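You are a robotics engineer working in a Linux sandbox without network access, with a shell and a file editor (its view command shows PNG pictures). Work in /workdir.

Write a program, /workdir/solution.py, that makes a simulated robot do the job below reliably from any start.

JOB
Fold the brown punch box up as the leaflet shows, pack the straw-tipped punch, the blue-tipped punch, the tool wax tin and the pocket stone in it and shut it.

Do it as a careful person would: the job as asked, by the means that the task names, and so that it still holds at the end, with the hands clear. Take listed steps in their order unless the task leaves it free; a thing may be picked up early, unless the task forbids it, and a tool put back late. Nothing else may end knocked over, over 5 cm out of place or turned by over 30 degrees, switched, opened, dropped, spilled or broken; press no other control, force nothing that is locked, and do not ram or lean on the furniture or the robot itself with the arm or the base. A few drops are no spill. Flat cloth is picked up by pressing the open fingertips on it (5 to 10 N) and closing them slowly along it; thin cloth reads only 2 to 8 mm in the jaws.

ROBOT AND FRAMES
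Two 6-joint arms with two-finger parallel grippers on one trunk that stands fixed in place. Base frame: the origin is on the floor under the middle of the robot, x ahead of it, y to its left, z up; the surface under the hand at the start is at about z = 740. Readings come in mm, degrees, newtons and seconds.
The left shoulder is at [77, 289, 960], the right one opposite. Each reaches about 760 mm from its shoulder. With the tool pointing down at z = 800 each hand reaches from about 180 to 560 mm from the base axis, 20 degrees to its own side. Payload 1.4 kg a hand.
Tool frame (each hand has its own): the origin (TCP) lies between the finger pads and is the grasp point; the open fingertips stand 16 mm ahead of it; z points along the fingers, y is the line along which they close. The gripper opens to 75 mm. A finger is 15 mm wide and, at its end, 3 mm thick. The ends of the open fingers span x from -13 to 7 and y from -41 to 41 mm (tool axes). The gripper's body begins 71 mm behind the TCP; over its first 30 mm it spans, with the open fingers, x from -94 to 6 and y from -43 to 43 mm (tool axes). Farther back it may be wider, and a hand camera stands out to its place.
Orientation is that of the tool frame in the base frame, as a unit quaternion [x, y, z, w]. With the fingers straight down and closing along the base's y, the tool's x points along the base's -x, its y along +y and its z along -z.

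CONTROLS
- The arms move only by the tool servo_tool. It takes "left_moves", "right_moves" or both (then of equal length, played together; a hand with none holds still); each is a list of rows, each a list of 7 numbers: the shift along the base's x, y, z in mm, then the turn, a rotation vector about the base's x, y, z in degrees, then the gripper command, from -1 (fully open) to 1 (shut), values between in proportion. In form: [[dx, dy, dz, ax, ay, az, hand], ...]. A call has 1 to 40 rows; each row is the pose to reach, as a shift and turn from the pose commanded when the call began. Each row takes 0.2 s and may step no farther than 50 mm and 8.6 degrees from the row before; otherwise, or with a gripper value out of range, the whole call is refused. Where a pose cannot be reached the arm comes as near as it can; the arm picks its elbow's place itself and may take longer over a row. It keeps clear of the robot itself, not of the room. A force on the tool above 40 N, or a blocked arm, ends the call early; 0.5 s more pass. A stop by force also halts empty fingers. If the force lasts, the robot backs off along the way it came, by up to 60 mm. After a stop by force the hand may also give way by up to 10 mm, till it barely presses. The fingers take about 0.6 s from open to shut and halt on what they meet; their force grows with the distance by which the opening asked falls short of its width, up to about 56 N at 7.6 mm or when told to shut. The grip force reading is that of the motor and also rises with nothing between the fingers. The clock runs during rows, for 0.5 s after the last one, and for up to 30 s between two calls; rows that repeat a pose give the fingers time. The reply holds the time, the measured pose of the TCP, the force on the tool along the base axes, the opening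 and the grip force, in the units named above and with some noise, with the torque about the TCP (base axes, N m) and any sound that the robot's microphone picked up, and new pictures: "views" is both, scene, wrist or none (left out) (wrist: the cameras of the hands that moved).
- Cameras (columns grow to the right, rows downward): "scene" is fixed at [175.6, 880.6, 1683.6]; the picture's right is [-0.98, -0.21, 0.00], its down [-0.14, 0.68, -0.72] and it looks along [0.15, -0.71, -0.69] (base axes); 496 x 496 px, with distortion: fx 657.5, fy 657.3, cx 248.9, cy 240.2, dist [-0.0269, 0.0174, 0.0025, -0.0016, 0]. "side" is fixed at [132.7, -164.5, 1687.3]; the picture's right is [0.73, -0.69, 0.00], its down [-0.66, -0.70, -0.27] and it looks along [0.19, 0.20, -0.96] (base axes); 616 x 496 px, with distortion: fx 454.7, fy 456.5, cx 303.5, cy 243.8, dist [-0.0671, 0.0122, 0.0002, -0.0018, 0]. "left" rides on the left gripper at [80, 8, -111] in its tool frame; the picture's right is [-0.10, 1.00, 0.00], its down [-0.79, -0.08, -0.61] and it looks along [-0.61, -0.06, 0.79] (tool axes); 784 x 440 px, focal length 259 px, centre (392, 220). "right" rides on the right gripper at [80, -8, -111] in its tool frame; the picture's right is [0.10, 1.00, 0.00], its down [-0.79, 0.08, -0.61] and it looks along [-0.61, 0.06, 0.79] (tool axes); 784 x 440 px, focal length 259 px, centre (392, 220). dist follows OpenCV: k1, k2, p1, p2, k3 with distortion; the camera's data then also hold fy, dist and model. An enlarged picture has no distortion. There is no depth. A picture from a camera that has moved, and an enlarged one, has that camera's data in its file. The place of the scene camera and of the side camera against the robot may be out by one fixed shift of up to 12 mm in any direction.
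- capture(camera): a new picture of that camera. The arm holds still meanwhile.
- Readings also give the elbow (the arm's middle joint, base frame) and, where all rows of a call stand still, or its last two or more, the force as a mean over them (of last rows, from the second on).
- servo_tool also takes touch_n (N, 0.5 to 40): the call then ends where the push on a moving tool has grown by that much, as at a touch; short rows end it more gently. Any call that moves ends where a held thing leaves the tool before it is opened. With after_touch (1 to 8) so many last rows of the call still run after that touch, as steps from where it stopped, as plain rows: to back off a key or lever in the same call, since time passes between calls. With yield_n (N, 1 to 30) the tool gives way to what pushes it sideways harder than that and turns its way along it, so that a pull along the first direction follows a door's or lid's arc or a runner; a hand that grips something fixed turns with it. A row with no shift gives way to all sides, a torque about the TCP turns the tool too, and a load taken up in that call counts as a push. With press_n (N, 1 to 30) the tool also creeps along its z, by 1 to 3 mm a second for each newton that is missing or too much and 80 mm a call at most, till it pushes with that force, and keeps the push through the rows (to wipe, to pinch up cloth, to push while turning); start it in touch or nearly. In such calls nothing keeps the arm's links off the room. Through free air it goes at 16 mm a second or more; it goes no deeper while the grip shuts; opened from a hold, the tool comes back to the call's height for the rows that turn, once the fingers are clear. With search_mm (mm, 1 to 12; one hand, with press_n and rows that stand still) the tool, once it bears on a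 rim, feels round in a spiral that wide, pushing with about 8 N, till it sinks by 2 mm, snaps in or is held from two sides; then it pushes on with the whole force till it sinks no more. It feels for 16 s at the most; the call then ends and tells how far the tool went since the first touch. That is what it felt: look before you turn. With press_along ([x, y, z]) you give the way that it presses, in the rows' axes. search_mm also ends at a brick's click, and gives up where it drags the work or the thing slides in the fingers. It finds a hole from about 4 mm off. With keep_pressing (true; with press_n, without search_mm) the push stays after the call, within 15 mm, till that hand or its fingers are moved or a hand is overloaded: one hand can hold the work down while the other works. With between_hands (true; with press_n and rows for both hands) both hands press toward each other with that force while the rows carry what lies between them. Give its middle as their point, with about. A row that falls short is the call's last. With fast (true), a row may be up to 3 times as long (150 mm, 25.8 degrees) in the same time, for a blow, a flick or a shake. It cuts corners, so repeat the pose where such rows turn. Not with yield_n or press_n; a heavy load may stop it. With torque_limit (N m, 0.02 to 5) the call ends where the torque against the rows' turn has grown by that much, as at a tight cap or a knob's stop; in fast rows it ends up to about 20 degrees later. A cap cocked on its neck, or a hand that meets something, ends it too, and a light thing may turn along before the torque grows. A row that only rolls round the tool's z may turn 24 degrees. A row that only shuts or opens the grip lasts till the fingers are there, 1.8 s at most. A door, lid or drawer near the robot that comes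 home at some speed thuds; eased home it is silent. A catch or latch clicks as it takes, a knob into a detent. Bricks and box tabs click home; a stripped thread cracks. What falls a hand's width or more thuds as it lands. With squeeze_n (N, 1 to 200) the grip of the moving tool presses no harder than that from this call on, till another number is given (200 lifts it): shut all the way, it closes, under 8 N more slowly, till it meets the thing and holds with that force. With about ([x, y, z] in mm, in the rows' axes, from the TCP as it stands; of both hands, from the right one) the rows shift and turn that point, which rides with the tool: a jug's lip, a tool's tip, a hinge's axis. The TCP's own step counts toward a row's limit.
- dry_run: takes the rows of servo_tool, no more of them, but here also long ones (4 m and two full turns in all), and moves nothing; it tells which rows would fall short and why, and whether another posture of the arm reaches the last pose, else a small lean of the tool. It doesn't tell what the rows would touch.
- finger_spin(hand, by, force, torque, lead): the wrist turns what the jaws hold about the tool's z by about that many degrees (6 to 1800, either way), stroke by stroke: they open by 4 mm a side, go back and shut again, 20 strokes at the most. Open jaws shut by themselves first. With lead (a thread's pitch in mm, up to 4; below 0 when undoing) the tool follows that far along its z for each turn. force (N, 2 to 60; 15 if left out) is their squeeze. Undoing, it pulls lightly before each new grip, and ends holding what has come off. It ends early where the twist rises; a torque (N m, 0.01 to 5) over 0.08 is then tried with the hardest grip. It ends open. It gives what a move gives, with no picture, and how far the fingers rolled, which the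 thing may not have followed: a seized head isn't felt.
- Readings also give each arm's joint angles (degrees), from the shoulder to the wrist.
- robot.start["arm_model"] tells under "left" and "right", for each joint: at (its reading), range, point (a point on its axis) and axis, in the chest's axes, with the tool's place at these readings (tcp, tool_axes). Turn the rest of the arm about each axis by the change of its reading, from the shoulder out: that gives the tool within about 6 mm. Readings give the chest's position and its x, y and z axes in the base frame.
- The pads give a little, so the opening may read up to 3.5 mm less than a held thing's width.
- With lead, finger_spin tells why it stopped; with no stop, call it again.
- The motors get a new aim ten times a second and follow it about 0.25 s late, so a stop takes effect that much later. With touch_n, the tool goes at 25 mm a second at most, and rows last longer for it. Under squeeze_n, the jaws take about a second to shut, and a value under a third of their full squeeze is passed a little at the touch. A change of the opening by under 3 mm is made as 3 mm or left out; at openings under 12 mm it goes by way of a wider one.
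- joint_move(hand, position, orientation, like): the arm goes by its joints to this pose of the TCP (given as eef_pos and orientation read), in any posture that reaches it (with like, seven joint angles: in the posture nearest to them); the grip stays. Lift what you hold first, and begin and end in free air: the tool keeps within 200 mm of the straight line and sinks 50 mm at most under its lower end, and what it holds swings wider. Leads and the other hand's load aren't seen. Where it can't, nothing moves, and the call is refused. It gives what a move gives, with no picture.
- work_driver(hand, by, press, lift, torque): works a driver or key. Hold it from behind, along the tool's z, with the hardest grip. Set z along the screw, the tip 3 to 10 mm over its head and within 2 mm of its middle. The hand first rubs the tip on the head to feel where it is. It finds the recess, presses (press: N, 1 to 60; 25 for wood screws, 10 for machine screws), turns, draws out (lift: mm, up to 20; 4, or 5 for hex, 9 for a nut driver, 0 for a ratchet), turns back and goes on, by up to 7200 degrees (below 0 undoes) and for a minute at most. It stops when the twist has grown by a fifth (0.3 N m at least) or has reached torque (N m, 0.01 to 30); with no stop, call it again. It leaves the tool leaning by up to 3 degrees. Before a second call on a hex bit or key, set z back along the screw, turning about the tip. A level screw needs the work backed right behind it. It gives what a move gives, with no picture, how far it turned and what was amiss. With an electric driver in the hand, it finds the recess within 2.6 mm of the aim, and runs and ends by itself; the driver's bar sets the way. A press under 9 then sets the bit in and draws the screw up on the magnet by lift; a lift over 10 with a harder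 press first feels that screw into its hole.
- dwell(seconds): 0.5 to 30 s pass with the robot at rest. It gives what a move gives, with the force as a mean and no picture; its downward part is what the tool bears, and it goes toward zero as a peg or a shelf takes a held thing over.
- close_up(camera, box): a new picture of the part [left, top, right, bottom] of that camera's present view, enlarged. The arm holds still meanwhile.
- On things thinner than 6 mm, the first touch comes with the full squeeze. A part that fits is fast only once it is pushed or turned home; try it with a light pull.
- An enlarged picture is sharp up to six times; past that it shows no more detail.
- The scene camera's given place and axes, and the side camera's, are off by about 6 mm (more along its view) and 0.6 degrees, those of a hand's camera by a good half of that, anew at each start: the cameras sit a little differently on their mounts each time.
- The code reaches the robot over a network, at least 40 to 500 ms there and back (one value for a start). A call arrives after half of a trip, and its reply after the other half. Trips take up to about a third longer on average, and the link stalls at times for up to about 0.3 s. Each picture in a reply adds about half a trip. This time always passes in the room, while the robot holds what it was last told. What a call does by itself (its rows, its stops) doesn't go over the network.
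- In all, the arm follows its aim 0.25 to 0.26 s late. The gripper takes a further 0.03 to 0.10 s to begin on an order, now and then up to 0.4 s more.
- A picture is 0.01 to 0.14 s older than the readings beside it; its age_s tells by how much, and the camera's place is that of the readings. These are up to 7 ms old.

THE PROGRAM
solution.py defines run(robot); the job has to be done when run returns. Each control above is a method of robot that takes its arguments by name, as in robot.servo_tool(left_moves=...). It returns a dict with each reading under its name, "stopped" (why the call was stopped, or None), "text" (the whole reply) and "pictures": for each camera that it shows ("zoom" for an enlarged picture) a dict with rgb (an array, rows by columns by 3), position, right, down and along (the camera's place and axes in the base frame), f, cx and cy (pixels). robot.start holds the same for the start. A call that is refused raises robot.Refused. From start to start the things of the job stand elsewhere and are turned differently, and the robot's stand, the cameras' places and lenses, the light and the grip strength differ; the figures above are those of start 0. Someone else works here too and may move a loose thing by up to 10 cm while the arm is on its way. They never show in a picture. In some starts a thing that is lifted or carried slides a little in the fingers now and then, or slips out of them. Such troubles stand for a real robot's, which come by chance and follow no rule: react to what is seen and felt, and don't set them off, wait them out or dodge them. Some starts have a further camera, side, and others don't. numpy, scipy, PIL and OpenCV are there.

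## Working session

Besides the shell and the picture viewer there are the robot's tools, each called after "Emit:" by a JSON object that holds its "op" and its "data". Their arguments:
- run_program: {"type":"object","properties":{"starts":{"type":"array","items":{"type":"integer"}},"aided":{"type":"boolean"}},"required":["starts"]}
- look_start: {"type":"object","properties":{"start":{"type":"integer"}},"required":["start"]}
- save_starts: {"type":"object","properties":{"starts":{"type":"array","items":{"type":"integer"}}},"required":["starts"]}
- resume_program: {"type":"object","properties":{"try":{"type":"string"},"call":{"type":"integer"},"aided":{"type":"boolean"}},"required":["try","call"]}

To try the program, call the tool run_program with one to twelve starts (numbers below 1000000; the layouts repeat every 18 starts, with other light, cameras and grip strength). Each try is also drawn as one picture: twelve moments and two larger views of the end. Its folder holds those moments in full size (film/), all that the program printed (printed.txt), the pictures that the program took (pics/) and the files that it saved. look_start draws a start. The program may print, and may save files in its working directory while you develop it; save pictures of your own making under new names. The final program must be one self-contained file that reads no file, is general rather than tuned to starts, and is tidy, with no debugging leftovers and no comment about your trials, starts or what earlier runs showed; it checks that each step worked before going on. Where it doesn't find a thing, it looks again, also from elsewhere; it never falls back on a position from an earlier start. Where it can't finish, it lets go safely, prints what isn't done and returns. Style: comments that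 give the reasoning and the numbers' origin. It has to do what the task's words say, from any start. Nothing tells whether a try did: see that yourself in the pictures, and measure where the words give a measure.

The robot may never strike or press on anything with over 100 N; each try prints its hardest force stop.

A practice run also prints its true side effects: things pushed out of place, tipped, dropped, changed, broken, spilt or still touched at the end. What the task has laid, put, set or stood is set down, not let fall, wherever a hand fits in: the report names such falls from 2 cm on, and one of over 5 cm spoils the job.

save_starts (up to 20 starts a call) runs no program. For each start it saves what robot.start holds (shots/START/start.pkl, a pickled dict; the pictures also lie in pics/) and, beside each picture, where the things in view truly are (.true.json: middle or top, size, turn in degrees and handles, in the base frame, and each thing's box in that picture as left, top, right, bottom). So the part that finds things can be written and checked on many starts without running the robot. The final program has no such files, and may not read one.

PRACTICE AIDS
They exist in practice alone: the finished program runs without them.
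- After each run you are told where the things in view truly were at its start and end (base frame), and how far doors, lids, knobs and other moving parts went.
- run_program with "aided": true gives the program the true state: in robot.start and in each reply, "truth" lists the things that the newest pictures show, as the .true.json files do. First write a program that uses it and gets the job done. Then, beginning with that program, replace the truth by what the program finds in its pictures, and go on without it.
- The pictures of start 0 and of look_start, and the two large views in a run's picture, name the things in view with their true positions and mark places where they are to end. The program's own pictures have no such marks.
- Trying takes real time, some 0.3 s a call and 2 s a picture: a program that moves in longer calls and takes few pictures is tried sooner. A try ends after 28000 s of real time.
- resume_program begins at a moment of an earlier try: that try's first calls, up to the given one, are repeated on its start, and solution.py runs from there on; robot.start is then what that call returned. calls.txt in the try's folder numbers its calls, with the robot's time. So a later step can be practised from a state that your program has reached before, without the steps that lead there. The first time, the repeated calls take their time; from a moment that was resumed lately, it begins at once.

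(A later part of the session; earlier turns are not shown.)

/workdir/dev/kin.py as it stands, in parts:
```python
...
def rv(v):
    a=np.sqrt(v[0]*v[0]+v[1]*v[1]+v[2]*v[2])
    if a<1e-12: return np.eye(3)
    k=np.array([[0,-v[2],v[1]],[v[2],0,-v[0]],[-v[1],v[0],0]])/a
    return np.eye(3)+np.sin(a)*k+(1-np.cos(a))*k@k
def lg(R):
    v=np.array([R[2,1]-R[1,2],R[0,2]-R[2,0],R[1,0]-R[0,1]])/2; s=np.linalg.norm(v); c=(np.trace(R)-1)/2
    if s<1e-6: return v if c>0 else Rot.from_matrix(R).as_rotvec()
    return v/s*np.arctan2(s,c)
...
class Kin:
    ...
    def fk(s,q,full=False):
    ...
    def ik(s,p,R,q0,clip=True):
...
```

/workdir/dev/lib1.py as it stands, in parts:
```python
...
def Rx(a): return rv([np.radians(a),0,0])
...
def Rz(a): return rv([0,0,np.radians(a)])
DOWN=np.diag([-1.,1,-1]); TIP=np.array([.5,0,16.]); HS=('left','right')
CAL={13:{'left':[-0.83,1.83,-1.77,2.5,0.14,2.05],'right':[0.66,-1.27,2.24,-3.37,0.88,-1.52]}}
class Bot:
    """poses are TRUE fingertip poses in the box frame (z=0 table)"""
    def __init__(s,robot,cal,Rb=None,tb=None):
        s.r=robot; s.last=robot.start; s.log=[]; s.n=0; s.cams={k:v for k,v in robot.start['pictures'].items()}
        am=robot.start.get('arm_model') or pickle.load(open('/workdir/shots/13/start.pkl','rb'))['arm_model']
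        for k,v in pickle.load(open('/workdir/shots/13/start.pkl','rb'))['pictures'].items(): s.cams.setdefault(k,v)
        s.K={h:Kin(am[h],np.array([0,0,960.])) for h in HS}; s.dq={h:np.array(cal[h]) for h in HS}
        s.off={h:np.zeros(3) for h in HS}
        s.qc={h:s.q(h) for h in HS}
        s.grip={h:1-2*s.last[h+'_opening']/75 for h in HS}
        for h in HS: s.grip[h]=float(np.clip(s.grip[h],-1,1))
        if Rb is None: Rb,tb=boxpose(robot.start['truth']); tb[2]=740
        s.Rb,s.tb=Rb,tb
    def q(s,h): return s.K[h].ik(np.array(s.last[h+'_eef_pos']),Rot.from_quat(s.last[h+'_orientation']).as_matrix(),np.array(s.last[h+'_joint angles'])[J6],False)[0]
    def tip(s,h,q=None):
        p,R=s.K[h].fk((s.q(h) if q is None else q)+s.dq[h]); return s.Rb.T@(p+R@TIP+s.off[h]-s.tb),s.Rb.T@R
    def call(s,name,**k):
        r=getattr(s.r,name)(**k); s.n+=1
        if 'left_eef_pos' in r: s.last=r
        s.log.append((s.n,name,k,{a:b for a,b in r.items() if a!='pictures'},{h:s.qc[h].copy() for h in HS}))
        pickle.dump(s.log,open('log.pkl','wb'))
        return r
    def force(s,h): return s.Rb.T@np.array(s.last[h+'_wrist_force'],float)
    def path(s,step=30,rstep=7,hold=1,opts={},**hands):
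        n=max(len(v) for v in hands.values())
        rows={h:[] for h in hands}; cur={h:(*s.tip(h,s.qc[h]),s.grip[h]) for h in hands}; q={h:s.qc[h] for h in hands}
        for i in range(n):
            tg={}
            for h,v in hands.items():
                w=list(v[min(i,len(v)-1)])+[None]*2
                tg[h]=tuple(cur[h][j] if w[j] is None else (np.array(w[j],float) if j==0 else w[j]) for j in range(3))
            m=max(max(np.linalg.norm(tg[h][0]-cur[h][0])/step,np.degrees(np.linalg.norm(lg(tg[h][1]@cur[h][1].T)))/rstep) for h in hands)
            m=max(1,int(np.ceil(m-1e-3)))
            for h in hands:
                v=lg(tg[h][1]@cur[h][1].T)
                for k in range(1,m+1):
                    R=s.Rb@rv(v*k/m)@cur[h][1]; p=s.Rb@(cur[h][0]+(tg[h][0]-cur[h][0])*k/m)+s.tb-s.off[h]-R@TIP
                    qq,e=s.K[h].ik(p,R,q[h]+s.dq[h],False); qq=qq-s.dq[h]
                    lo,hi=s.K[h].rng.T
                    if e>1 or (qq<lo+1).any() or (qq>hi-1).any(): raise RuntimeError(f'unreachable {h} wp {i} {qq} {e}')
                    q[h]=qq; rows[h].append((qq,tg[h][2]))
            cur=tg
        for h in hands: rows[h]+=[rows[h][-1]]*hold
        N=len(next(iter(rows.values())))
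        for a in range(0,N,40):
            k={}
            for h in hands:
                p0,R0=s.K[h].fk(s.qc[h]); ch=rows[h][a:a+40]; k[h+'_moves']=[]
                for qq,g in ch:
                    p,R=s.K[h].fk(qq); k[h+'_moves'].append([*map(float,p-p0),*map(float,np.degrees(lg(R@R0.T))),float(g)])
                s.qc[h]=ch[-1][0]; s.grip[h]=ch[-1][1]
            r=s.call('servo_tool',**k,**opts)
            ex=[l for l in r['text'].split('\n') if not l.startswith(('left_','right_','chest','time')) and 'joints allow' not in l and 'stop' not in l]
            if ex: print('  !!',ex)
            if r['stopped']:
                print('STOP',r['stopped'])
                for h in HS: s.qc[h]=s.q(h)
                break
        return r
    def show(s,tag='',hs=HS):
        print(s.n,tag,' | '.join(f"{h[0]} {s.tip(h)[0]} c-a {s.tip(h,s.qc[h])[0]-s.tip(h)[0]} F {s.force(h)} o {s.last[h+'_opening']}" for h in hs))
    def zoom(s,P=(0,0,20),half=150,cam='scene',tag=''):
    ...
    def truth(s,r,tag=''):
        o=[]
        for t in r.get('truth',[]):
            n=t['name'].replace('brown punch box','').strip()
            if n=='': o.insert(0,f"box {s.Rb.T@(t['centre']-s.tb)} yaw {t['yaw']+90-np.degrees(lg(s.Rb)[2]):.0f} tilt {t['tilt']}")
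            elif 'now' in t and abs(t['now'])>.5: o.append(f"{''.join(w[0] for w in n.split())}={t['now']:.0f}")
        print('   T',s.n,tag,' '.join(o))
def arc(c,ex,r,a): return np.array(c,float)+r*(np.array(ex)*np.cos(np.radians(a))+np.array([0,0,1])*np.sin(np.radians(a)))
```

```bash
cd /workdir; python3 - <<'E'
s=open('dev/lib1.py').read()
a=s.index("    def path(");b=s.index("        for h in hands: rows[h]+=")
s=s[:a]+'''    def path(s,step=30,rstep=7,hold=1,opts={},**hands):
        """waypoint: (tip,R,grip,force exerted); None keeps"""
        n=max(len(v) for v in hands.values())
        rows={h:[] for h in hands}; cur={h:(*s.tip(h,s.qd[h]),s.grip[h],s.F[h]) for h in hands}; q={h:s.qd[h] for h in hands}
        for i in range(n):
            tg={}
            for h,v in hands.items():
                w=list(v[min(i,len(v)-1)])+[None]*3
                tg[h]=tuple(cur[h][j] if w[j] is None else (np.array(w[j],float) if j in(0,3) else w[j]) for j in range(4))
            m=max(max(np.linalg.norm(tg[h][0]-cur[h][0])/step,np.degrees(np.linalg.norm(lg(tg[h][1]@cur[h][1].T)))/rstep,np.linalg.norm(tg[h][3]-cur[h][3])/2.5) for h in hands)
            m=max(1,int(np.ceil(m-1e-3)))
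            for h in hands:
                v=lg(tg[h][1]@cur[h][1].T)
                for k in range(1,m+1):
                    R=s.Rb@rv(v*k/m)@cur[h][1]; p=s.Rb@(cur[h][0]+(tg[h][0]-cur[h][0])*k/m)+s.tb-s.off[h]-R@TIP
                    qq,e=s.K[h].ik(p,R,q[h]+s.dq[h],False); qq=qq-s.dq[h]; q[h]=qq
                    F=s.Rb@(cur[h][3]+(tg[h][3]-cur[h][3])*k/m); J=s.K[h].fk(qq,True)[2]
                    qq=qq+np.degrees(J.T@np.r_[F,np.cross(R@TIP,F)]/1000/KP)
                    lo,hi=s.K[h].rng.T
                    if e>1 or (qq<lo+1).any() or (qq>hi-1).any(): raise RuntimeError(f'unreachable {h} wp {i} {qq} {e}')
                    rows[h].append((qq,tg[h][2]))
            cur=tg
        for h in hands: s.qd[h]=q[h]; s.F[h]=cur[h][3]
'''+s[b:]
s=s.replace("s.qc={h:s.q(h) for h in HS}","s.qc={h:s.q(h) for h in HS}; s.qd=dict(s.qc); s.F={h:np.zeros(3) for h in HS}")
s=s.replace("for h in HS: s.qc[h]=s.q(h)\n","for h in HS: s.qc[h]=s.qd[h]=s.q(h); s.F[h]=np.zeros(3)\n")
s=s.replace("CAL=","KP=np.array([80,80,80,10,10,10.])\nCAL=")
s=s.replace("c-a {s.tip(h,s.qc[h])[0]","d-a {s.tip(h,s.qd[h])[0]")
open('dev/lib1.py','w').write(s)
E
cat > solution.py <<'E'
import sys; sys.path.insert(0,'/workdir/dev')
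from lib1 import *
def run(robot):
    b=Bot(robot,CAL[13]); b.off['left'][2]=4.5
    RL=Rx(-25)@DOWN; RR=Rx(8)@DOWN
    o=RR@[0,37.5,0]   # from outer pad tip to the tip centre
    look=lambda t='':b.truth(b.call('capture',camera='right'),t)
    b.path(left=[([0,60,100],RL,1),([0,45,15],)],right=[([0,-140,100],RR,-1),(o+[0,-130,15],)],hold=3)
    b.path(left=[([0,45,2],),([0,45,2],None,None,[0,0,-15])],right=[(o+[0,-130,-3],)],hold=2,step=5); b.show()
    b.path(right=[(o+[0,-121,-2],),(None,None,None,[0,9,0])],hold=1,step=3); b.show()
    look()
    def P(a,N=9,M=2): 
        r=arc([0,0,0],[0,-1,0],1,a); t=arc([0,0,0],[0,-1,0],1,a+90)
        return (o+[0,-76.5,0]+r*44.5,None,None,-r*N+t*M)
    b.path(right=[P(a) for a in (0,8,16,24,32)],step=10); b.show(); look()
    for a in (45,60,75,90):
        b.path(right=[P(a,4)],step=10); b.show(f'a{a}',['right']); look()
    b.path(right=[(o+[0,-115,36],None,None,[0,0,0])],hold=2); look()
    b.call('dwell',seconds=10); look()
E
```

```text
(no output)
```

Emit:
{"op": "run_program", "data": {"starts": [13], "aided": true}}

```text
start 13: the program ran to its end; ended at 29 s after 18 calls; force stops 0; side effects: punch box is still touched; picture: runs/009_start13/film.png
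truly, at the start (base frame, mm): brown punch box middle [360.0, -50.0, 741.0], turned -93.0 degrees; straw-tipped punch middle [471.0, 128.0, 749.0], turned -31.0 degrees; brown punch box inside top [361.0, -50.0, 743.0], turned -93.0 degrees; blue-tipped punch middle [395.0, 243.0, 748.0], turned -146.0 degrees; tool wax tin middle [406.0, -231.0, 749.0], turned -53.0 degrees; pocket stone middle [499.0, -212.0, 748.0], turned -100.0 degrees; brown punch box right side middle [354.0, -149.0, 741.0], turned to -0.0 degrees (shut 90.0, open 0.0); brown punch box left front ear middle [276.0, 54.0, 741.0], turned to -0.0 degrees (shut 90.0, open 0.0); brown punch box left side middle [365.0, 49.0, 741.0], turned to -0.0 degrees (shut 90.0, open 0.0); brown punch box right back ear middle [440.0, -154.0, 741.0], turned to 0.0 degrees (shut 90.0, open 0.0); brown punch box right front ear middle [265.0, -144.0, 741.0], turned to -0.0 degrees (shut 90.0, open 0.0); brown punch box left back ear middle [451.0, 44.0, 741.0], turned to 0.0 degrees (shut 90.0, open 0.0); brown punch box front wall middle [273.0, -45.0, 741.0], turned to -0.0 degrees (shut 90.0, open 0.0); brown punch box back wall middle [446.0, -55.0, 741.0], turned to -0.0 degrees (shut 90.0, open 0.0); brown punch box wall top middle [247.0, -44.0, 741.0], turned to -0.0 degrees (shut 90.0, open 0.0); brown punch box inner wall middle [222.0, -42.0, 741.0], turned to -0.0 degrees (shut 90.0, open 0.0)
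truly, at the end (base frame, mm): brown punch box middle [360.0, -50.0, 741.0], turned -93.0 degrees; straw-tipped punch middle [471.0, 128.0, 749.0], turned -31.0 degrees; brown punch box inside top [361.0, -50.0, 743.0], turned -93.0 degrees; blue-tipped punch middle [395.0, 243.0, 748.0], turned -146.0 degrees; tool wax tin middle [406.0, -231.0, 749.0], turned -53.0 degrees; pocket stone middle [499.0, -212.0, 748.0], turned -100.0 degrees; brown punch box left side middle [365.0, 49.0, 741.0], turned to 0.1 degrees (shut 90.0, open 0.0); brown punch box right side middle [354.0, -149.0, 742.0], turned to 0.0 degrees (shut 90.0, open 0.0); brown punch box left back ear middle [451.0, 44.0, 742.0], turned to 0.1 degrees (shut 90.0, open 0.0); brown punch box left front ear middle [276.0, 54.0, 742.0], turned to 0.0 degrees (shut 90.0, open 0.0); brown punch box back wall middle [446.0, -54.0, 741.0], turned to 0.1 degrees (shut 90.0, open 0.0); brown punch box right back ear middle [440.0, -153.0, 742.0], turned to 0.0 degrees (shut 90.0, open 0.0); brown punch box front wall middle [273.0, -45.0, 742.0], turned to 0.0 degrees (shut 90.0, open 0.0); brown punch box right front ear middle [265.0, -143.0, 742.0], turned to -0.0 degrees (shut 90.0, open 0.0); brown punch box wall top middle [247.0, -43.0, 742.0], turned to -0.0 degrees (shut 90.0, open 0.0); brown punch box inner wall middle [222.0, -42.0, 742.0], turned to -0.0 degrees (shut 90.0, open 0.0)
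truly, parts that move: brown punch box right side turns from 90 (shut) to 0 (open) degrees: -0 at the start, -0 to -0 on the way, 0 at the end; brown punch box left front ear turns from 90 (shut) to 0 (open) degrees: -0 at the start, -0 to -0 on the way, 0 at the end; brown punch box left side turns from 90 (shut) to 0 (open) degrees: -0 at the start, -0 to 0.1 on the way, 0.1 at the end; brown punch box right back ear turns from 90 (shut) to 0 (open) degrees: 0 at the start, 0 to 0 on the way, 0 at the end; brown punch box right front ear turns from 90 (shut) to 0 (open) degrees: -0 at the start, -0 to -0 on the way, -0 at the end; brown punch box left back ear turns from 90 (shut) to 0 (open) degrees: 0 at the start, 0 to 0.1 on the way, 0.1 at the end; brown punch box front wall turns from 90 (shut) to 0 (open) degrees: -0 at the start, -0 to -0 on the way, 0 at the end; brown punch box back wall turns from 90 (shut) to 0 (open) degrees: -0 at the start, -0 to 0.1 on the way, 0.1 at the end
2  l [-1.5 48.3  0.2] d-a [ 1.5 -3.3  1.8] F [ 0.5 -0.7 13.8] o 0.0 | r [  1.5 -92.3   5. ] d-a [-1.5 -0.6 -2.7] F [0.1 0.3 1.7] o 74.9
3  l [-1.5 48.5  0.2] d-a [ 1.5 -3.5  1.8] F [ 0.  -0.1 14.3] o 0.0 | r [ -0.  -80.6   5.7] d-a [-0.  -3.3 -2.5] F [-1.4 -8.5  0.7] o 74.9
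   T 4  box [0.4 0.1 1. ] yaw 0 tilt 0
5  l [-1.6 48.6  0.2] d-a [ 1.6 -3.6  1.8] F [ 0.1  0.  13.6] o 0.0 | r [  5.  -39.5  31.5] d-a [ -5.  -37.6  -2.7] F [1.  0.1 0.3] o 74.9
   T 6  box [0.4 0.1 1. ] yaw 0 tilt 0
7 a45 r [  2.5 -48.6  35.7] d-a [ -2.5 -22.2   1. ] F [-0.7  0.4 -0.2] o 74.9
   T 8  box [0.4 0.1 1. ] yaw 0 tilt 0
9 a60 r [  2.6 -44.3  40. ] d-a [ -2.6 -17.3   3.8] F [-0.5 -0.5 -1.9] o 74.9
   T 10  box [0.4 0.1 1. ] yaw 0 tilt 0
11 a75 r [  2.9 -37.8  45.8] d-a [ -2.9 -13.1   2.4] F [-1.3 -1.  -0.3] o 74.9
   T 12  box [0.4 0.1 1. ] yaw 0 tilt 0
13 a90 r [  2.8 -33.4  44.9] d-a [-2.8 -6.   4.9] F [-1.7 -0.9  0.4] o 74.9
   T 14  box [0.4 0.1 1. ] yaw 0 tilt 0
   T 16  box [0.4 0.1 1. ] yaw 0 tilt 0
   T 18  box [0.4 0.1 1. ] yaw 0 tilt 0
```

```bash
cd /workdir; cat >> dev/lib1.py <<'E'
def ang(r,name):
    for t in r.get('truth',[]):
        if t['name']=='brown punch box '+name: return t['now']
E
cat > solution.py <<'E'
import sys; sys.path.insert(0,'/workdir/dev')
from lib1 import *
def run(robot):
    b=Bot(robot,CAL[13]); b.off['left'][2]=4.5
    RL=Rx(-30)@DOWN; Z=[0,0,0]
    b.path(left=[([0,60,100],RL,1),([0,55,15],),([0,55,2],),(None,None,None,[0,0,-15])])
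    b.path(right=[([0,-140,100],DOWN,1)])
    for grip,tilt,yaw,N in ((1,0,0,6),(1,-8,0,6),(1,10,0,6),(1,0,0,10),(-1,4,0,6),(-1,4,0,10),(-1,20,0,6),(-1,40,0,6),(1,0,-90,6),(1,10,-90,6)):
        RR=Rx(tilt)@Rz(-yaw)@DOWN
        o=RR@[0,37.5,0] if grip<0 else (np.array([0,-3.,0]) if yaw==0 else np.array([0,-6.,0]))
        b.path(right=[(o+[0,-130,30],RR,grip,Z)],hold=3)
        b.path(right=[(o+[0,-127,1],),(o+[0,-127,0],None,None,[0,0,-1.5]),(o+[0,-121,0],),(None,None,None,[0,N,-1.5])],step=8)
        z0=b.tip('right')[0]-o; out=[]
        for z in (4,7,10,13):
            b.path(right=[(o+[0,-121+z*z/90,z],None,None,[0,N,-1.5 if z==4 else 0])],step=1.5,hold=0)
            a=ang(b.call('capture',camera='right'),'right side'); p=b.tip('right')[0]-o
            out.append(f'{p[1:]} {b.force("right")[1:]} a={a}')
            if p[1]>z0[1]+6: break
        print(grip,tilt,yaw,N,z0,' ; '.join(out))
        b.path(right=[(o+[0,-130,30],None,None,Z)])
        a=ang(b.call('capture',camera='right'),'right side'); print('   left at',a)
        if a and a>.5:
            b.path(right=[(o+[0,-112,30],),(o+[0,-112,0],),(o+[0,-112,30],)],hold=0)
E
```

```text
(no output)
```

Emit:
{"op": "run_program", "data": {"starts": [13], "aided": true}}

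```text
start 13: the program ran to its end; ended at 115 s after 108 calls; force stops 0; side effects: punch box is still touched; picture: runs/010_start13/film.png
truly, at the start (base frame, mm): brown punch box middle [360.0, -50.0, 741.0], turned -93.0 degrees; straw-tipped punch middle [471.0, 128.0, 749.0], turned -31.0 degrees; brown punch box inside top [361.0, -50.0, 743.0], turned -93.0 degrees; blue-tipped punch middle [395.0, 243.0, 748.0], turned -146.0 degrees; tool wax tin middle [406.0, -231.0, 749.0], turned -53.0 degrees; pocket stone middle [499.0, -212.0, 748.0], turned -100.0 degrees; brown punch box right side middle [354.0, -149.0, 741.0], turned to -0.0 degrees (shut 90.0, open 0.0); brown punch box left front ear middle [276.0, 54.0, 741.0], turned to -0.0 degrees (shut 90.0, open 0.0); brown punch box left side middle [365.0, 49.0, 741.0], turned to -0.0 degrees (shut 90.0, open 0.0); brown punch box right back ear middle [440.0, -154.0, 741.0], turned to 0.0 degrees (shut 90.0, open 0.0); brown punch box right front ear middle [265.0, -144.0, 741.0], turned to -0.0 degrees (shut 90.0, open 0.0); brown punch box left back ear middle [451.0, 44.0, 741.0], turned to 0.0 degrees (shut 90.0, open 0.0); brown punch box front wall middle [273.0, -45.0, 741.0], turned to -0.0 degrees (shut 90.0, open 0.0); brown punch box back wall middle [446.0, -55.0, 741.0], turned to -0.0 degrees (shut 90.0, open 0.0); brown punch box wall top middle [247.0, -44.0, 741.0], turned to -0.0 degrees (shut 90.0, open 0.0); brown punch box inner wall middle [222.0, -42.0, 741.0], turned to -0.0 degrees (shut 90.0, open 0.0)
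truly, at the end (base frame, mm): brown punch box middle [360.0, -46.0, 741.0], turned -93.0 degrees; straw-tipped punch middle [471.0, 128.0, 749.0], turned -31.0 degrees; brown punch box inside top [362.0, -46.0, 743.0], turned -93.0 degrees; blue-tipped punch middle [395.0, 243.0, 748.0], turned -146.0 degrees; tool wax tin middle [406.0, -231.0, 749.0], turned -53.0 degrees; pocket stone middle [499.0, -212.0, 748.0], turned -100.0 degrees; brown punch box left side middle [366.0, 53.0, 742.0], turned to 1.3 degrees (shut 90.0, open 0.0); brown punch box right side middle [354.0, -145.0, 742.0], turned to 0.1 degrees (shut 90.0, open 0.0); brown punch box left back ear middle [452.0, 48.0, 742.0], turned to 0.1 degrees (shut 90.0, open 0.0); brown punch box left front ear middle [276.0, 58.0, 742.0], turned to 0.0 degrees (shut 90.0, open 0.0); brown punch box right back ear middle [440.0, -150.0, 742.0], turned to 0.1 degrees (shut 90.0, open 0.0); brown punch box right front ear middle [265.0, -140.0, 742.0], turned to -0.0 degrees (shut 90.0, open 0.0); brown punch box back wall middle [447.0, -51.0, 742.0], turned to 0.3 degrees (shut 90.0, open 0.0); brown punch box front wall middle [273.0, -41.0, 742.0], turned to 0.0 degrees (shut 90.0, open 0.0); brown punch box wall top middle [247.0, -40.0, 742.0], turned to -0.0 degrees (shut 90.0, open 0.0); brown punch box inner wall middle [222.0, -38.0, 742.0], turned to -0.0 degrees (shut 90.0, open 0.0)
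truly, parts that move: brown punch box right side turns from 90 (shut) to 0 (open) degrees: -0 at the start, -0 to 10 on the way, 0.1 at the end; brown punch box left front ear turns from 90 (shut) to 0 (open) degrees: -0 at the start, -0 to -0 on the way, 0 at the end; brown punch box left side turns from 90 (shut) to 0 (open) degrees: -0 at the start, -0 to 1.5 on the way, 1.3 at the end; brown punch box right back ear turns from 90 (shut) to 0 (open) degrees: 0 at the start, 0 to 0.1 on the way, 0.1 at the end; brown punch box right front ear turns from 90 (shut) to 0 (open) degrees: -0 at the start, -0.1 to -0 on the way, -0 at the end; brown punch box left back ear turns from 90 (shut) to 0 (open) degrees: 0 at the start, 0 to 0.1 on the way, 0.1 at the end; brown punch box front wall turns from 90 (shut) to 0 (open) degrees: -0 at the start, -0 to 0.1 on the way, 0 at the end; brown punch box back wall turns from 90 (shut) to 0 (open) degrees: -0 at the start, -0 to 0.4 on the way, 0.3 at the end
1 0 0 6 [  -1.1 -118.6   -0.5] [-118.4   -0. ] [-4.9 -2.4] a=0.2 ; [-118.4    1. ] [-5.  -2.1] a=1.5 ; [-118.1    4.5] [-4.8 -2.5] a=6.0 ; [-117.8    6.5] [-5.7 -2.3] a=8.0
   left at -0.0
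1 -8 0 6 [   0.1 -118.7   -0.2] [-118.7    0.1] [-5.9 -1.1] a=0.0 ; [-118.3    3.2] [-2.4 -3.4] a=3.5 ; [-117.9    5.2] [-5.8 -2.3] a=6.5 ; [-117.6    7.1] [-5.5 -1.6] a=8.5
   left at -0.0
1 10 0 6 [   0.1 -117.3    0.6] [-117.2    0.8] [-4.  -0.6] a=0.1 ; [-116.9    3.8] [-6.4 -1. ] a=4.1 ; [-97.3  12.1] [ 0.5 -0.4] a=0.9
   left at 0.9
1 0 0 10 [   0.8 -116.4   -0.3] [-116.3   -0.1] [-8.7 -0.9] a=1.0 ; [-116.1    2.6] [-8.7 -0.9] a=4.2 ; [-115.4    5.4] [-10.   -2.1] a=7.7 ; [-114.7    7.5] [-8.2 -2.4] a=10.0
   left at -0.0
-1 4 0 6 [   0.7 -117.3    0.3] [-117.2    0.5] [-5.  -0.9] a=0.0 ; [-116.6    3.8] [-3.  -2.9] a=4.0 ; [-116.4    5.8] [-6.  -2.4] a=6.2 ; [-116.6    7.4] [-4.9 -2.5] a=7.3
   left at 0.1
-1 4 0 10 [  -0.3 -115.3    0.9] [-115.1    1.4] [-8.5 -1.5] a=0.2 ; [-114.9    3.2] [-6.2 -2.8] a=2.6 ; [-114.8    5.5] [-8.5 -2.6] a=6.1 ; [-114.4    7.6] [-8.1 -1.8] a=8.2
   left at -0.0
-1 20 0 6 [  -0.8 -115.9    1. ] [-116.     1.1] [-3.5 -1.3] a=-0.0 ; [-97.1  15.4] [-0.7 -0.6] a=-0.0
   left at -0.0
-1 40 0 6 [  -0.5 -114.4    4.3] [-114.3    4.6] [-2.5  0.5] a=-0.0 ; [-103.8   14.2] [-0.4 -1. ] a=-0.0
   left at -0.0
1 0 -90 6 [  -1.7 -119.    -0.4] [-118.9    0. ] [-6.6 -0.4] a=0.2 ; [-118.6    2.4] [-5.4 -1.7] a=2.4 ; [-89.9  10.2] [0.2 0.1] a=1.2
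   left at 1.2
1 10 -90 6 [  -1.2 -118.2    0.1] [-118.2    0.3] [-5.8 -0.1] a=1.1 ; [-92.4  10.6] [ 1.4 -0.2] a=0.1
   left at 0.1
```

```bash
cd /workdir; cat > solution.py <<'E'
import sys; sys.path.insert(0,'/workdir/dev')
from lib1 import *
def run(robot):
    b=Bot(robot,CAL[13]); b.off['left'][2]=4.5
    RL=Rx(-30)@DOWN; Z=[0,0,0]
    b.path(left=[([0,60,100],RL,1),([0,55,15],),([0,55,2],),(None,None,None,[0,0,-15])])
    b.path(right=[([0,-140,100],DOWN,1)])
    def look(t):
        a=ang(b.call('capture',camera='right'),'right side'); print(b.n,t,b.tip('right')[0],b.force('right'),'a=',a); return a
    o=np.array([0,-3.,0]); N=7
    b.path(right=[(o+[0,-130,30],DOWN,1,Z)],hold=3)
    b.path(right=[(o+[0,-127,1],),(o+[0,-127,0],None,None,[0,0,-1.5]),(o+[0,-121,0],),(None,None,None,[0,N,-1.5])],step=8)
    def P(a,N=7,M=1.5,L=44.5): 
        r=arc([0,0,0],[0,-1,0],1,a); t=arc([0,0,0],[0,-1,0],1,a+90)
        return (o+[0,-76.5,0]+r*L,None,None,-r*N+t*M)
    b.path(right=[P(0,7,0),P(5,7,1),P(10),P(15)],step=1.5); look(15)
    b.path(right=[P(20),P(25)],step=2); look(25)
    b.path(right=[P(30),P(35)],step=2); look(35)
    b.path(right=[P(35,0,0,60)]); a=look('rel')
    b.call('dwell',seconds=10); a=look('rel 10')
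    if a<7: return
    RR=Rx(50)@DOWN
    b.path(right=[([0,-135,15],RR),([0,-130,2],),([0,-108,2],)],step=8); look('under')
    def Q(a,L=33): return (arc([0,-76.5,1.5],[0,-1,0],L,a)+arc([0,0,0],[0,-1,0],4,a-90),Rx(np.interp(a,[40,90,150],[50,35,0]))@DOWN)
    lo=10
    for top in (50,70,90,110,130,150):
        b.path(right=[Q(a) for a in np.arange(lo,top+1,10)],step=8); look(top)
        lo=max(top-70,10)
        b.path(right=[Q(a) for a in np.arange(top,lo-1,-10)],step=8); look('rel')
    b.call('dwell',seconds=20); a=look('rel 20')
E
```

```text
(no output)
```

Emit:
{"op": "run_program", "data": {"starts": [13], "aided": true}}

```text
start 13: the program ran to its end; ended at 29 s after 14 calls; force stops 0; side effects: punch box is still touched; picture: runs/011_start13/film.png
truly, at the start (base frame, mm): brown punch box middle [360.0, -50.0, 741.0], turned -93.0 degrees; straw-tipped punch middle [471.0, 128.0, 749.0], turned -31.0 degrees; brown punch box inside top [361.0, -50.0, 743.0], turned -93.0 degrees; blue-tipped punch middle [395.0, 243.0, 748.0], turned -146.0 degrees; tool wax tin middle [406.0, -231.0, 749.0], turned -53.0 degrees; pocket stone middle [499.0, -212.0, 748.0], turned -100.0 degrees; brown punch box right side middle [354.0, -149.0, 741.0], turned to -0.0 degrees (shut 90.0, open 0.0); brown punch box left front ear middle [276.0, 54.0, 741.0], turned to -0.0 degrees (shut 90.0, open 0.0); brown punch box left side middle [365.0, 49.0, 741.0], turned to -0.0 degrees (shut 90.0, open 0.0); brown punch box right back ear middle [440.0, -154.0, 741.0], turned to 0.0 degrees (shut 90.0, open 0.0); brown punch box right front ear middle [265.0, -144.0, 741.0], turned to -0.0 degrees (shut 90.0, open 0.0); brown punch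 box left back ear middle [451.0, 44.0, 741.0], turned to 0.0 degrees (shut 90.0, open 0.0); brown punch box front wall middle [273.0, -45.0, 741.0], turned to -0.0 degrees (shut 90.0, open 0.0); brown punch box back wall middle [446.0, -55.0, 741.0], turned to -0.0 degrees (shut 90.0, open 0.0); brown punch box wall top middle [247.0, -44.0, 741.0], turned to -0.0 degrees (shut 90.0, open 0.0); brown punch box inner wall middle [222.0, -42.0, 741.0], turned to -0.0 degrees (shut 90.0, open 0.0)
truly, at the end (base frame, mm): brown punch box middle [360.0, -49.0, 741.0], turned -93.0 degrees; straw-tipped punch middle [471.0, 128.0, 749.0], turned -31.0 degrees; brown punch box inside top [361.0, -49.0, 743.0], turned -93.0 degrees; blue-tipped punch middle [395.0, 243.0, 748.0], turned -146.0 degrees; tool wax tin middle [406.0, -231.0, 749.0], turned -53.0 degrees; pocket stone middle [499.0, -212.0, 748.0], turned -100.0 degrees; brown punch box left side middle [365.0, 50.0, 742.0], turned to 1.4 degrees (shut 90.0, open 0.0); brown punch box right side middle [354.0, -148.0, 742.0], turned to -0.0 degrees (shut 90.0, open 0.0); brown punch box left back ear middle [451.0, 45.0, 742.0], turned to 0.1 degrees (shut 90.0, open 0.0); brown punch box left front ear middle [276.0, 55.0, 742.0], turned to 0.0 degrees (shut 90.0, open 0.0); brown punch box right back ear middle [440.0, -153.0, 742.0], turned to 0.1 degrees (shut 90.0, open 0.0); brown punch box right front ear middle [265.0, -143.0, 742.0], turned to -0.0 degrees (shut 90.0, open 0.0); brown punch box back wall middle [446.0, -54.0, 742.0], turned to 0.2 degrees (shut 90.0, open 0.0); brown punch box front wall middle [273.0, -44.0, 742.0], turned to 0.0 degrees (shut 90.0, open 0.0); brown punch box wall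 top middle [247.0, -43.0, 742.0], turned to -0.0 degrees (shut 90.0, open 0.0); brown punch box inner wall middle [222.0, -42.0, 742.0], turned to -0.0 degrees (shut 90.0, open 0.0)
truly, parts that move: brown punch box right side turns from 90 (shut) to 0 (open) degrees: -0 at the start, -0 to 10.6 on the way, -0 at the end; brown punch box left front ear turns from 90 (shut) to 0 (open) degrees: -0 at the start, -0 to -0 on the way, 0 at the end; brown punch box left side turns from 90 (shut) to 0 (open) degrees: -0 at the start, -0 to 1.9 on the way, 1.4 at the end; brown punch box right back ear turns from 90 (shut) to 0 (open) degrees: 0 at the start, 0 to 0.1 on the way, 0.1 at the end; brown punch box right front ear turns from 90 (shut) to 0 (open) degrees: -0 at the start, -0 to -0 on the way, -0 at the end; brown punch box left back ear turns from 90 (shut) to 0 (open) degrees: 0 at the start, 0 to 0.1 on the way, 0.1 at the end; brown punch box front wall turns from 90 (shut) to 0 (open) degrees: -0 at the start, -0 to 0.1 on the way, 0 at the end; brown punch box back wall turns from 90 (shut) to 0 (open) degrees: -0 at the start, -0 to 0.7 on the way, 0.2 at the end
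6 15 [  -0.8 -120.4    5.5] [-0.2 -7.4 -2.3] a= 7.6
8 25 [  -0.6 -120.     9.8] [-0.1 -6.9 -2.2] a= 9.8
10 35 [  -0.7 -119.7   14.1] [ 0.3 -7.3 -2.3] a= 10.6
12 rel [   1.4 -127.1   32.4] [ 1.1  0.8 -0.2] a= -0.0
14 rel 10 [   1.2 -127.5   32.4] [ 2.1  0.7 -1. ] a= -0.0
```

```bash
cd /workdir; ls; ls dev runs; cat dev/lib1.py; cat solution.py; cat dev/kin.py
```

```text
dev
pics
runs
shots
solution.py
start0
dev:
__pycache__
blank.png
c1.py
flat.py
geom.py
k1.py
k2.py
k3.py
k4.py
kin.py
lib0.py
lib1.py
m1.png
m2.png
mont.py
r1.py
r2.py
summ.py
util.py

runs:
002_start14
003_start2
004_start13
004_start2
005_start13
006_start13
007_start13
008_start13
009_start13
010_start13
011_start13
import sys; sys.path.insert(0,'/workdir/dev')
import numpy as np, pickle
from kin import *
from util import proj
from flat import boxpose
np.set_printoptions(suppress=True,linewidth=200,precision=1)
def Rx(a): return rv([np.radians(a),0,0])
def Ry(a): return rv([0,np.radians(a),0])
def Rz(a): return rv([0,0,np.radians(a)])
DOWN=np.diag([-1.,1,-1]); TIP=np.array([.5,0,16.]); HS=('left','right')
KP=np.array([80,80,80,10,10,10.])
CAL={13:{'left':[-0.83,1.83,-1.77,2.5,0.14,2.05],'right':[0.66,-1.27,2.24,-3.37,0.88,-1.52]}}
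class Bot:
    """poses are TRUE fingertip poses in the box frame (z=0 table)"""
    def __init__(s,robot,cal,Rb=None,tb=None):
        s.r=robot; s.last=robot.start; s.log=[]; s.n=0; s.cams={k:v for k,v in robot.start['pictures'].items()}
        am=robot.start.get('arm_model') or pickle.load(open('/workdir/shots/13/start.pkl','rb'))['arm_model']
        for k,v in pickle.load(open('/workdir/shots/13/start.pkl','rb'))['pictures'].items(): s.cams.setdefault(k,v)
        s.K={h:Kin(am[h],np.array([0,0,960.])) for h in HS}; s.dq={h:np.array(cal[h]) for h in HS}
        s.off={h:np.zeros(3) for h in HS}
        s.qc={h:s.q(h) for h in HS}; s.qd=dict(s.qc); s.F={h:np.zeros(3) for h in HS}
        s.grip={h:1-2*s.last[h+'_opening']/75 for h in HS}
        for h in HS: s.grip[h]=float(np.clip(s.grip[h],-1,1))
        if Rb is None: Rb,tb=boxpose(robot.start['truth']); tb[2]=740
        s.Rb,s.tb=Rb,tb
    def q(s,h): return s.K[h].ik(np.array(s.last[h+'_eef_pos']),Rot.from_quat(s.last[h+'_orientation']).as_matrix(),np.array(s.last[h+'_joint angles'])[J6],False)[0]
    def tip(s,h,q=None):
        p,R=s.K[h].fk((s.q(h) if q is None else q)+s.dq[h]); return s.Rb.T@(p+R@TIP+s.off[h]-s.tb),s.Rb.T@R
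    def call(s,name,**k):
        r=getattr(s.r,name)(**k); s.n+=1
        if 'left_eef_pos' in r: s.last=r
        s.log.append((s.n,name,k,{a:b for a,b in r.items() if a!='pictures'},{h:s.qc[h].copy() for h in HS}))
        pickle.dump(s.log,open('log.pkl','wb'))
        return r
    def force(s,h): return s.Rb.T@np.array(s.last[h+'_wrist_force'],float)
    def path(s,step=30,rstep=7,hold=1,opts={},**hands):
        """waypoint: (tip,R,grip,force exerted); None keeps"""
        n=max(len(v) for v in hands.values())
        rows={h:[] for h in hands}; cur={h:(*s.tip(h,s.qd[h]),s.grip[h],s.F[h]) for h in hands}; q={h:s.qd[h] for h in hands}
        for i in range(n):
            tg={}
            for h,v in hands.items():
                w=list(v[min(i,len(v)-1)])+[None]*3
                tg[h]=tuple(cur[h][j] if w[j] is None else (np.array(w[j],float) if j in(0,3) else w[j]) for j in range(4))
            m=max(max(np.linalg.norm(tg[h][0]-cur[h][0])/step,np.degrees(np.linalg.norm(lg(tg[h][1]@cur[h][1].T)))/rstep,np.linalg.norm(tg[h][3]-cur[h][3])/2.5) for h in hands)
            m=max(1,int(np.ceil(m-1e-3)))
            for h in hands:
                v=lg(tg[h][1]@cur[h][1].T)
                for k in range(1,m+1):
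                    R=s.Rb@rv(v*k/m)@cur[h][1]; p=s.Rb@(cur[h][0]+(tg[h][0]-cur[h][0])*k/m)+s.tb-s.off[h]-R@TIP
                    qq,e=s.K[h].ik(p,R,q[h]+s.dq[h],False); qq=qq-s.dq[h]; q[h]=qq
                    F=s.Rb@(cur[h][3]+(tg[h][3]-cur[h][3])*k/m); J=s.K[h].fk(qq,True)[2]
                    qq=qq+np.degrees(J.T@np.r_[F,np.cross(R@TIP,F)]/1000/KP)
                    lo,hi=s.K[h].rng.T
                    if e>1 or (qq<lo+1).any() or (qq>hi-1).any(): raise RuntimeError(f'unreachable {h} wp {i} {qq} {e}')
                    rows[h].append((qq,tg[h][2]))
            cur=tg
        for h in hands: s.qd[h]=q[h]; s.F[h]=cur[h][3]
        for h in hands: rows[h]+=[rows[h][-1]]*hold
        N=len(next(iter(rows.values())))
        for a in range(0,N,40):
            k={}
            for h in hands:
                p0,R0=s.K[h].fk(s.qc[h]); ch=rows[h][a:a+40]; k[h+'_moves']=[]
                for qq,g in ch:
                    p,R=s.K[h].fk(qq); k[h+'_moves'].append([*map(float,p-p0),*map(float,np.degrees(lg(R@R0.T))),float(g)])
                s.qc[h]=ch[-1][0]; s.grip[h]=ch[-1][1]
            r=s.call('servo_tool',**k,**opts)
            ex=[l for l in r['text'].split('\n') if not l.startswith(('left_','right_','chest','time')) and 'joints allow' not in l and 'stop' not in l]
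            if ex: print('  !!',ex)
            if r['stopped']:
                print('STOP',r['stopped'])
                for h in HS: s.qc[h]=s.qd[h]=s.q(h); s.F[h]=np.zeros(3)
                break
        return r
    def show(s,tag='',hs=HS):
        print(s.n,tag,' | '.join(f"{h[0]} {s.tip(h)[0]} d-a {s.tip(h,s.qd[h])[0]-s.tip(h)[0]} F {s.force(h)} o {s.last[h+'_opening']}" for h in hs))
    def zoom(s,P=(0,0,20),half=150,cam='scene',tag=''):
        p=s.cams[cam]; P=s.Rb@np.array(P,float)+s.tb; c=proj(p,P); h=half*p['f']/np.linalg.norm(P-p['position'])
        H,W=p['rgb'].shape[:2]; hx=h*W/H; c=np.clip(c,[hx,h],[W-hx,H-h])
        r=s.call('close_up',camera=cam,box=[int(c[0]-hx),int(c[1]-h),int(c[0]+hx),int(c[1]+h)]); s.truth(r,tag); return r
    def truth(s,r,tag=''):
        o=[]
        for t in r.get('truth',[]):
            n=t['name'].replace('brown punch box','').strip()
            if n=='': o.insert(0,f"box {s.Rb.T@(t['centre']-s.tb)} yaw {t['yaw']+90-np.degrees(lg(s.Rb)[2]):.0f} tilt {t['tilt']}")
            elif 'now' in t and abs(t['now'])>.5: o.append(f"{''.join(w[0] for w in n.split())}={t['now']:.0f}")
        print('   T',s.n,tag,' '.join(o))
def arc(c,ex,r,a): return np.array(c,float)+r*(np.array(ex)*np.cos(np.radians(a))+np.array([0,0,1])*np.sin(np.radians(a)))
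def ang(r,name):
    for t in r.get('truth',[]):
        if t['name']=='brown punch box '+name: return t['now']
import sys; sys.path.insert(0,'/workdir/dev')
from lib1 import *
def run(robot):
    b=Bot(robot,CAL[13]); b.off['left'][2]=4.5
    RL=Rx(-30)@DOWN; Z=[0,0,0]
    b.path(left=[([0,60,100],RL,1),([0,55,15],),([0,55,2],),(None,None,None,[0,0,-15])])
    b.path(right=[([0,-140,100],DOWN,1)])
    def look(t):
        a=ang(b.call('capture',camera='right'),'right side'); print(b.n,t,b.tip('right')[0],b.force('right'),'a=',a); return a
    o=np.array([0,-3.,0]); N=7
    b.path(right=[(o+[0,-130,30],DOWN,1,Z)],hold=3)
    b.path(right=[(o+[0,-127,1],),(o+[0,-127,0],None,None,[0,0,-1.5]),(o+[0,-121,0],),(None,None,None,[0,N,-1.5])],step=8)
    def P(a,N=7,M=1.5,L=44.5): 
        r=arc([0,0,0],[0,-1,0],1,a); t=arc([0,0,0],[0,-1,0],1,a+90)
        return (o+[0,-76.5,0]+r*L,None,None,-r*N+t*M)
    b.path(right=[P(0,7,0),P(5,7,1),P(10),P(15)],step=1.5); look(15)
    b.path(right=[P(20),P(25)],step=2); look(25)
    b.path(right=[P(30),P(35)],step=2); look(35)
    b.path(right=[P(35,0,0,60)]); a=look('rel')
    b.call('dwell',seconds=10); a=look('rel 10')
    if a<7: return
    RR=Rx(50)@DOWN
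    b.path(right=[([0,-135,15],RR),([0,-130,2],),([0,-108,2],)],step=8); look('under')
    def Q(a,L=33): return (arc([0,-76.5,1.5],[0,-1,0],L,a)+arc([0,0,0],[0,-1,0],4,a-90),Rx(np.interp(a,[40,90,150],[50,35,0]))@DOWN)
    lo=10
    for top in (50,70,90,110,130,150):
        b.path(right=[Q(a) for a in np.arange(lo,top+1,10)],step=8); look(top)
        lo=max(top-70,10)
        b.path(right=[Q(a) for a in np.arange(top,lo-1,-10)],step=8); look('rel')
    b.call('dwell',seconds=20); a=look('rel 20')
import numpy as np
from scipy.spatial.transform import Rotation as Rot
def rv(v):
    a=np.sqrt(v[0]*v[0]+v[1]*v[1]+v[2]*v[2])
    if a<1e-12: return np.eye(3)
    k=np.array([[0,-v[2],v[1]],[v[2],0,-v[0]],[-v[1],v[0],0]])/a
    return np.eye(3)+np.sin(a)*k+(1-np.cos(a))*k@k
def lg(R):
    v=np.array([R[2,1]-R[1,2],R[0,2]-R[2,0],R[1,0]-R[0,1]])/2; s=np.linalg.norm(v); c=(np.trace(R)-1)/2
    if s<1e-6: return v if c>0 else Rot.from_matrix(R).as_rotvec()
    return v/s*np.arctan2(s,c)
J6=[0,1,3,4,5,6]
class Kin:
    def __init__(s,m,chest):
        s.at=np.array(m['at'])[J6]; s.rng=np.array(m['range'])[J6]; s.pt=np.array(m['point'])[J6]+chest
        s.ax=np.array(m['axis'])[J6]; s.ax/=np.linalg.norm(s.ax,axis=1)[:,None]
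        s.tcp=np.array(m['tcp'])+chest; s.R0=Rot.from_matrix(np.array(m['tool_axes']).T).as_matrix()
    def fk(s,q,full=False):
        R=np.eye(3);t=np.zeros(3);A=[];P=[]
        for i in range(6):
            A.append(R@s.ax[i]);P.append(R@s.pt[i]+t)
            r=rv(s.ax[i]*np.radians(q[i]-s.at[i])); t=t+R@(s.pt[i]-r@s.pt[i]); R=R@r
        p=R@s.tcp+t
        if full:
            A=np.array(A);P=np.array(P); return p,R@s.R0,np.vstack([np.cross(A,p-P).T,A.T]),P
        return p,R@s.R0
    def ik(s,p,R,q0,clip=True):
        q=np.array(q0,float); W=np.array([1,1,1,200,200,200.])
        for i in range(40):
            pp,RR,J,_=s.fk(q,True); e=np.r_[p-pp,lg(R@RR.T)]*W
            if np.abs(e).max()<.05: break
            J=J*W[:,None]; d=np.linalg.solve(J.T@J+30*np.eye(6),J.T@e); d*=min(1,.5/np.abs(d).max())
            q=q+np.degrees(d)
            if clip: q=np.clip(q,s.rng[:,0],s.rng[:,1])
        return q,np.linalg.norm(e)
```

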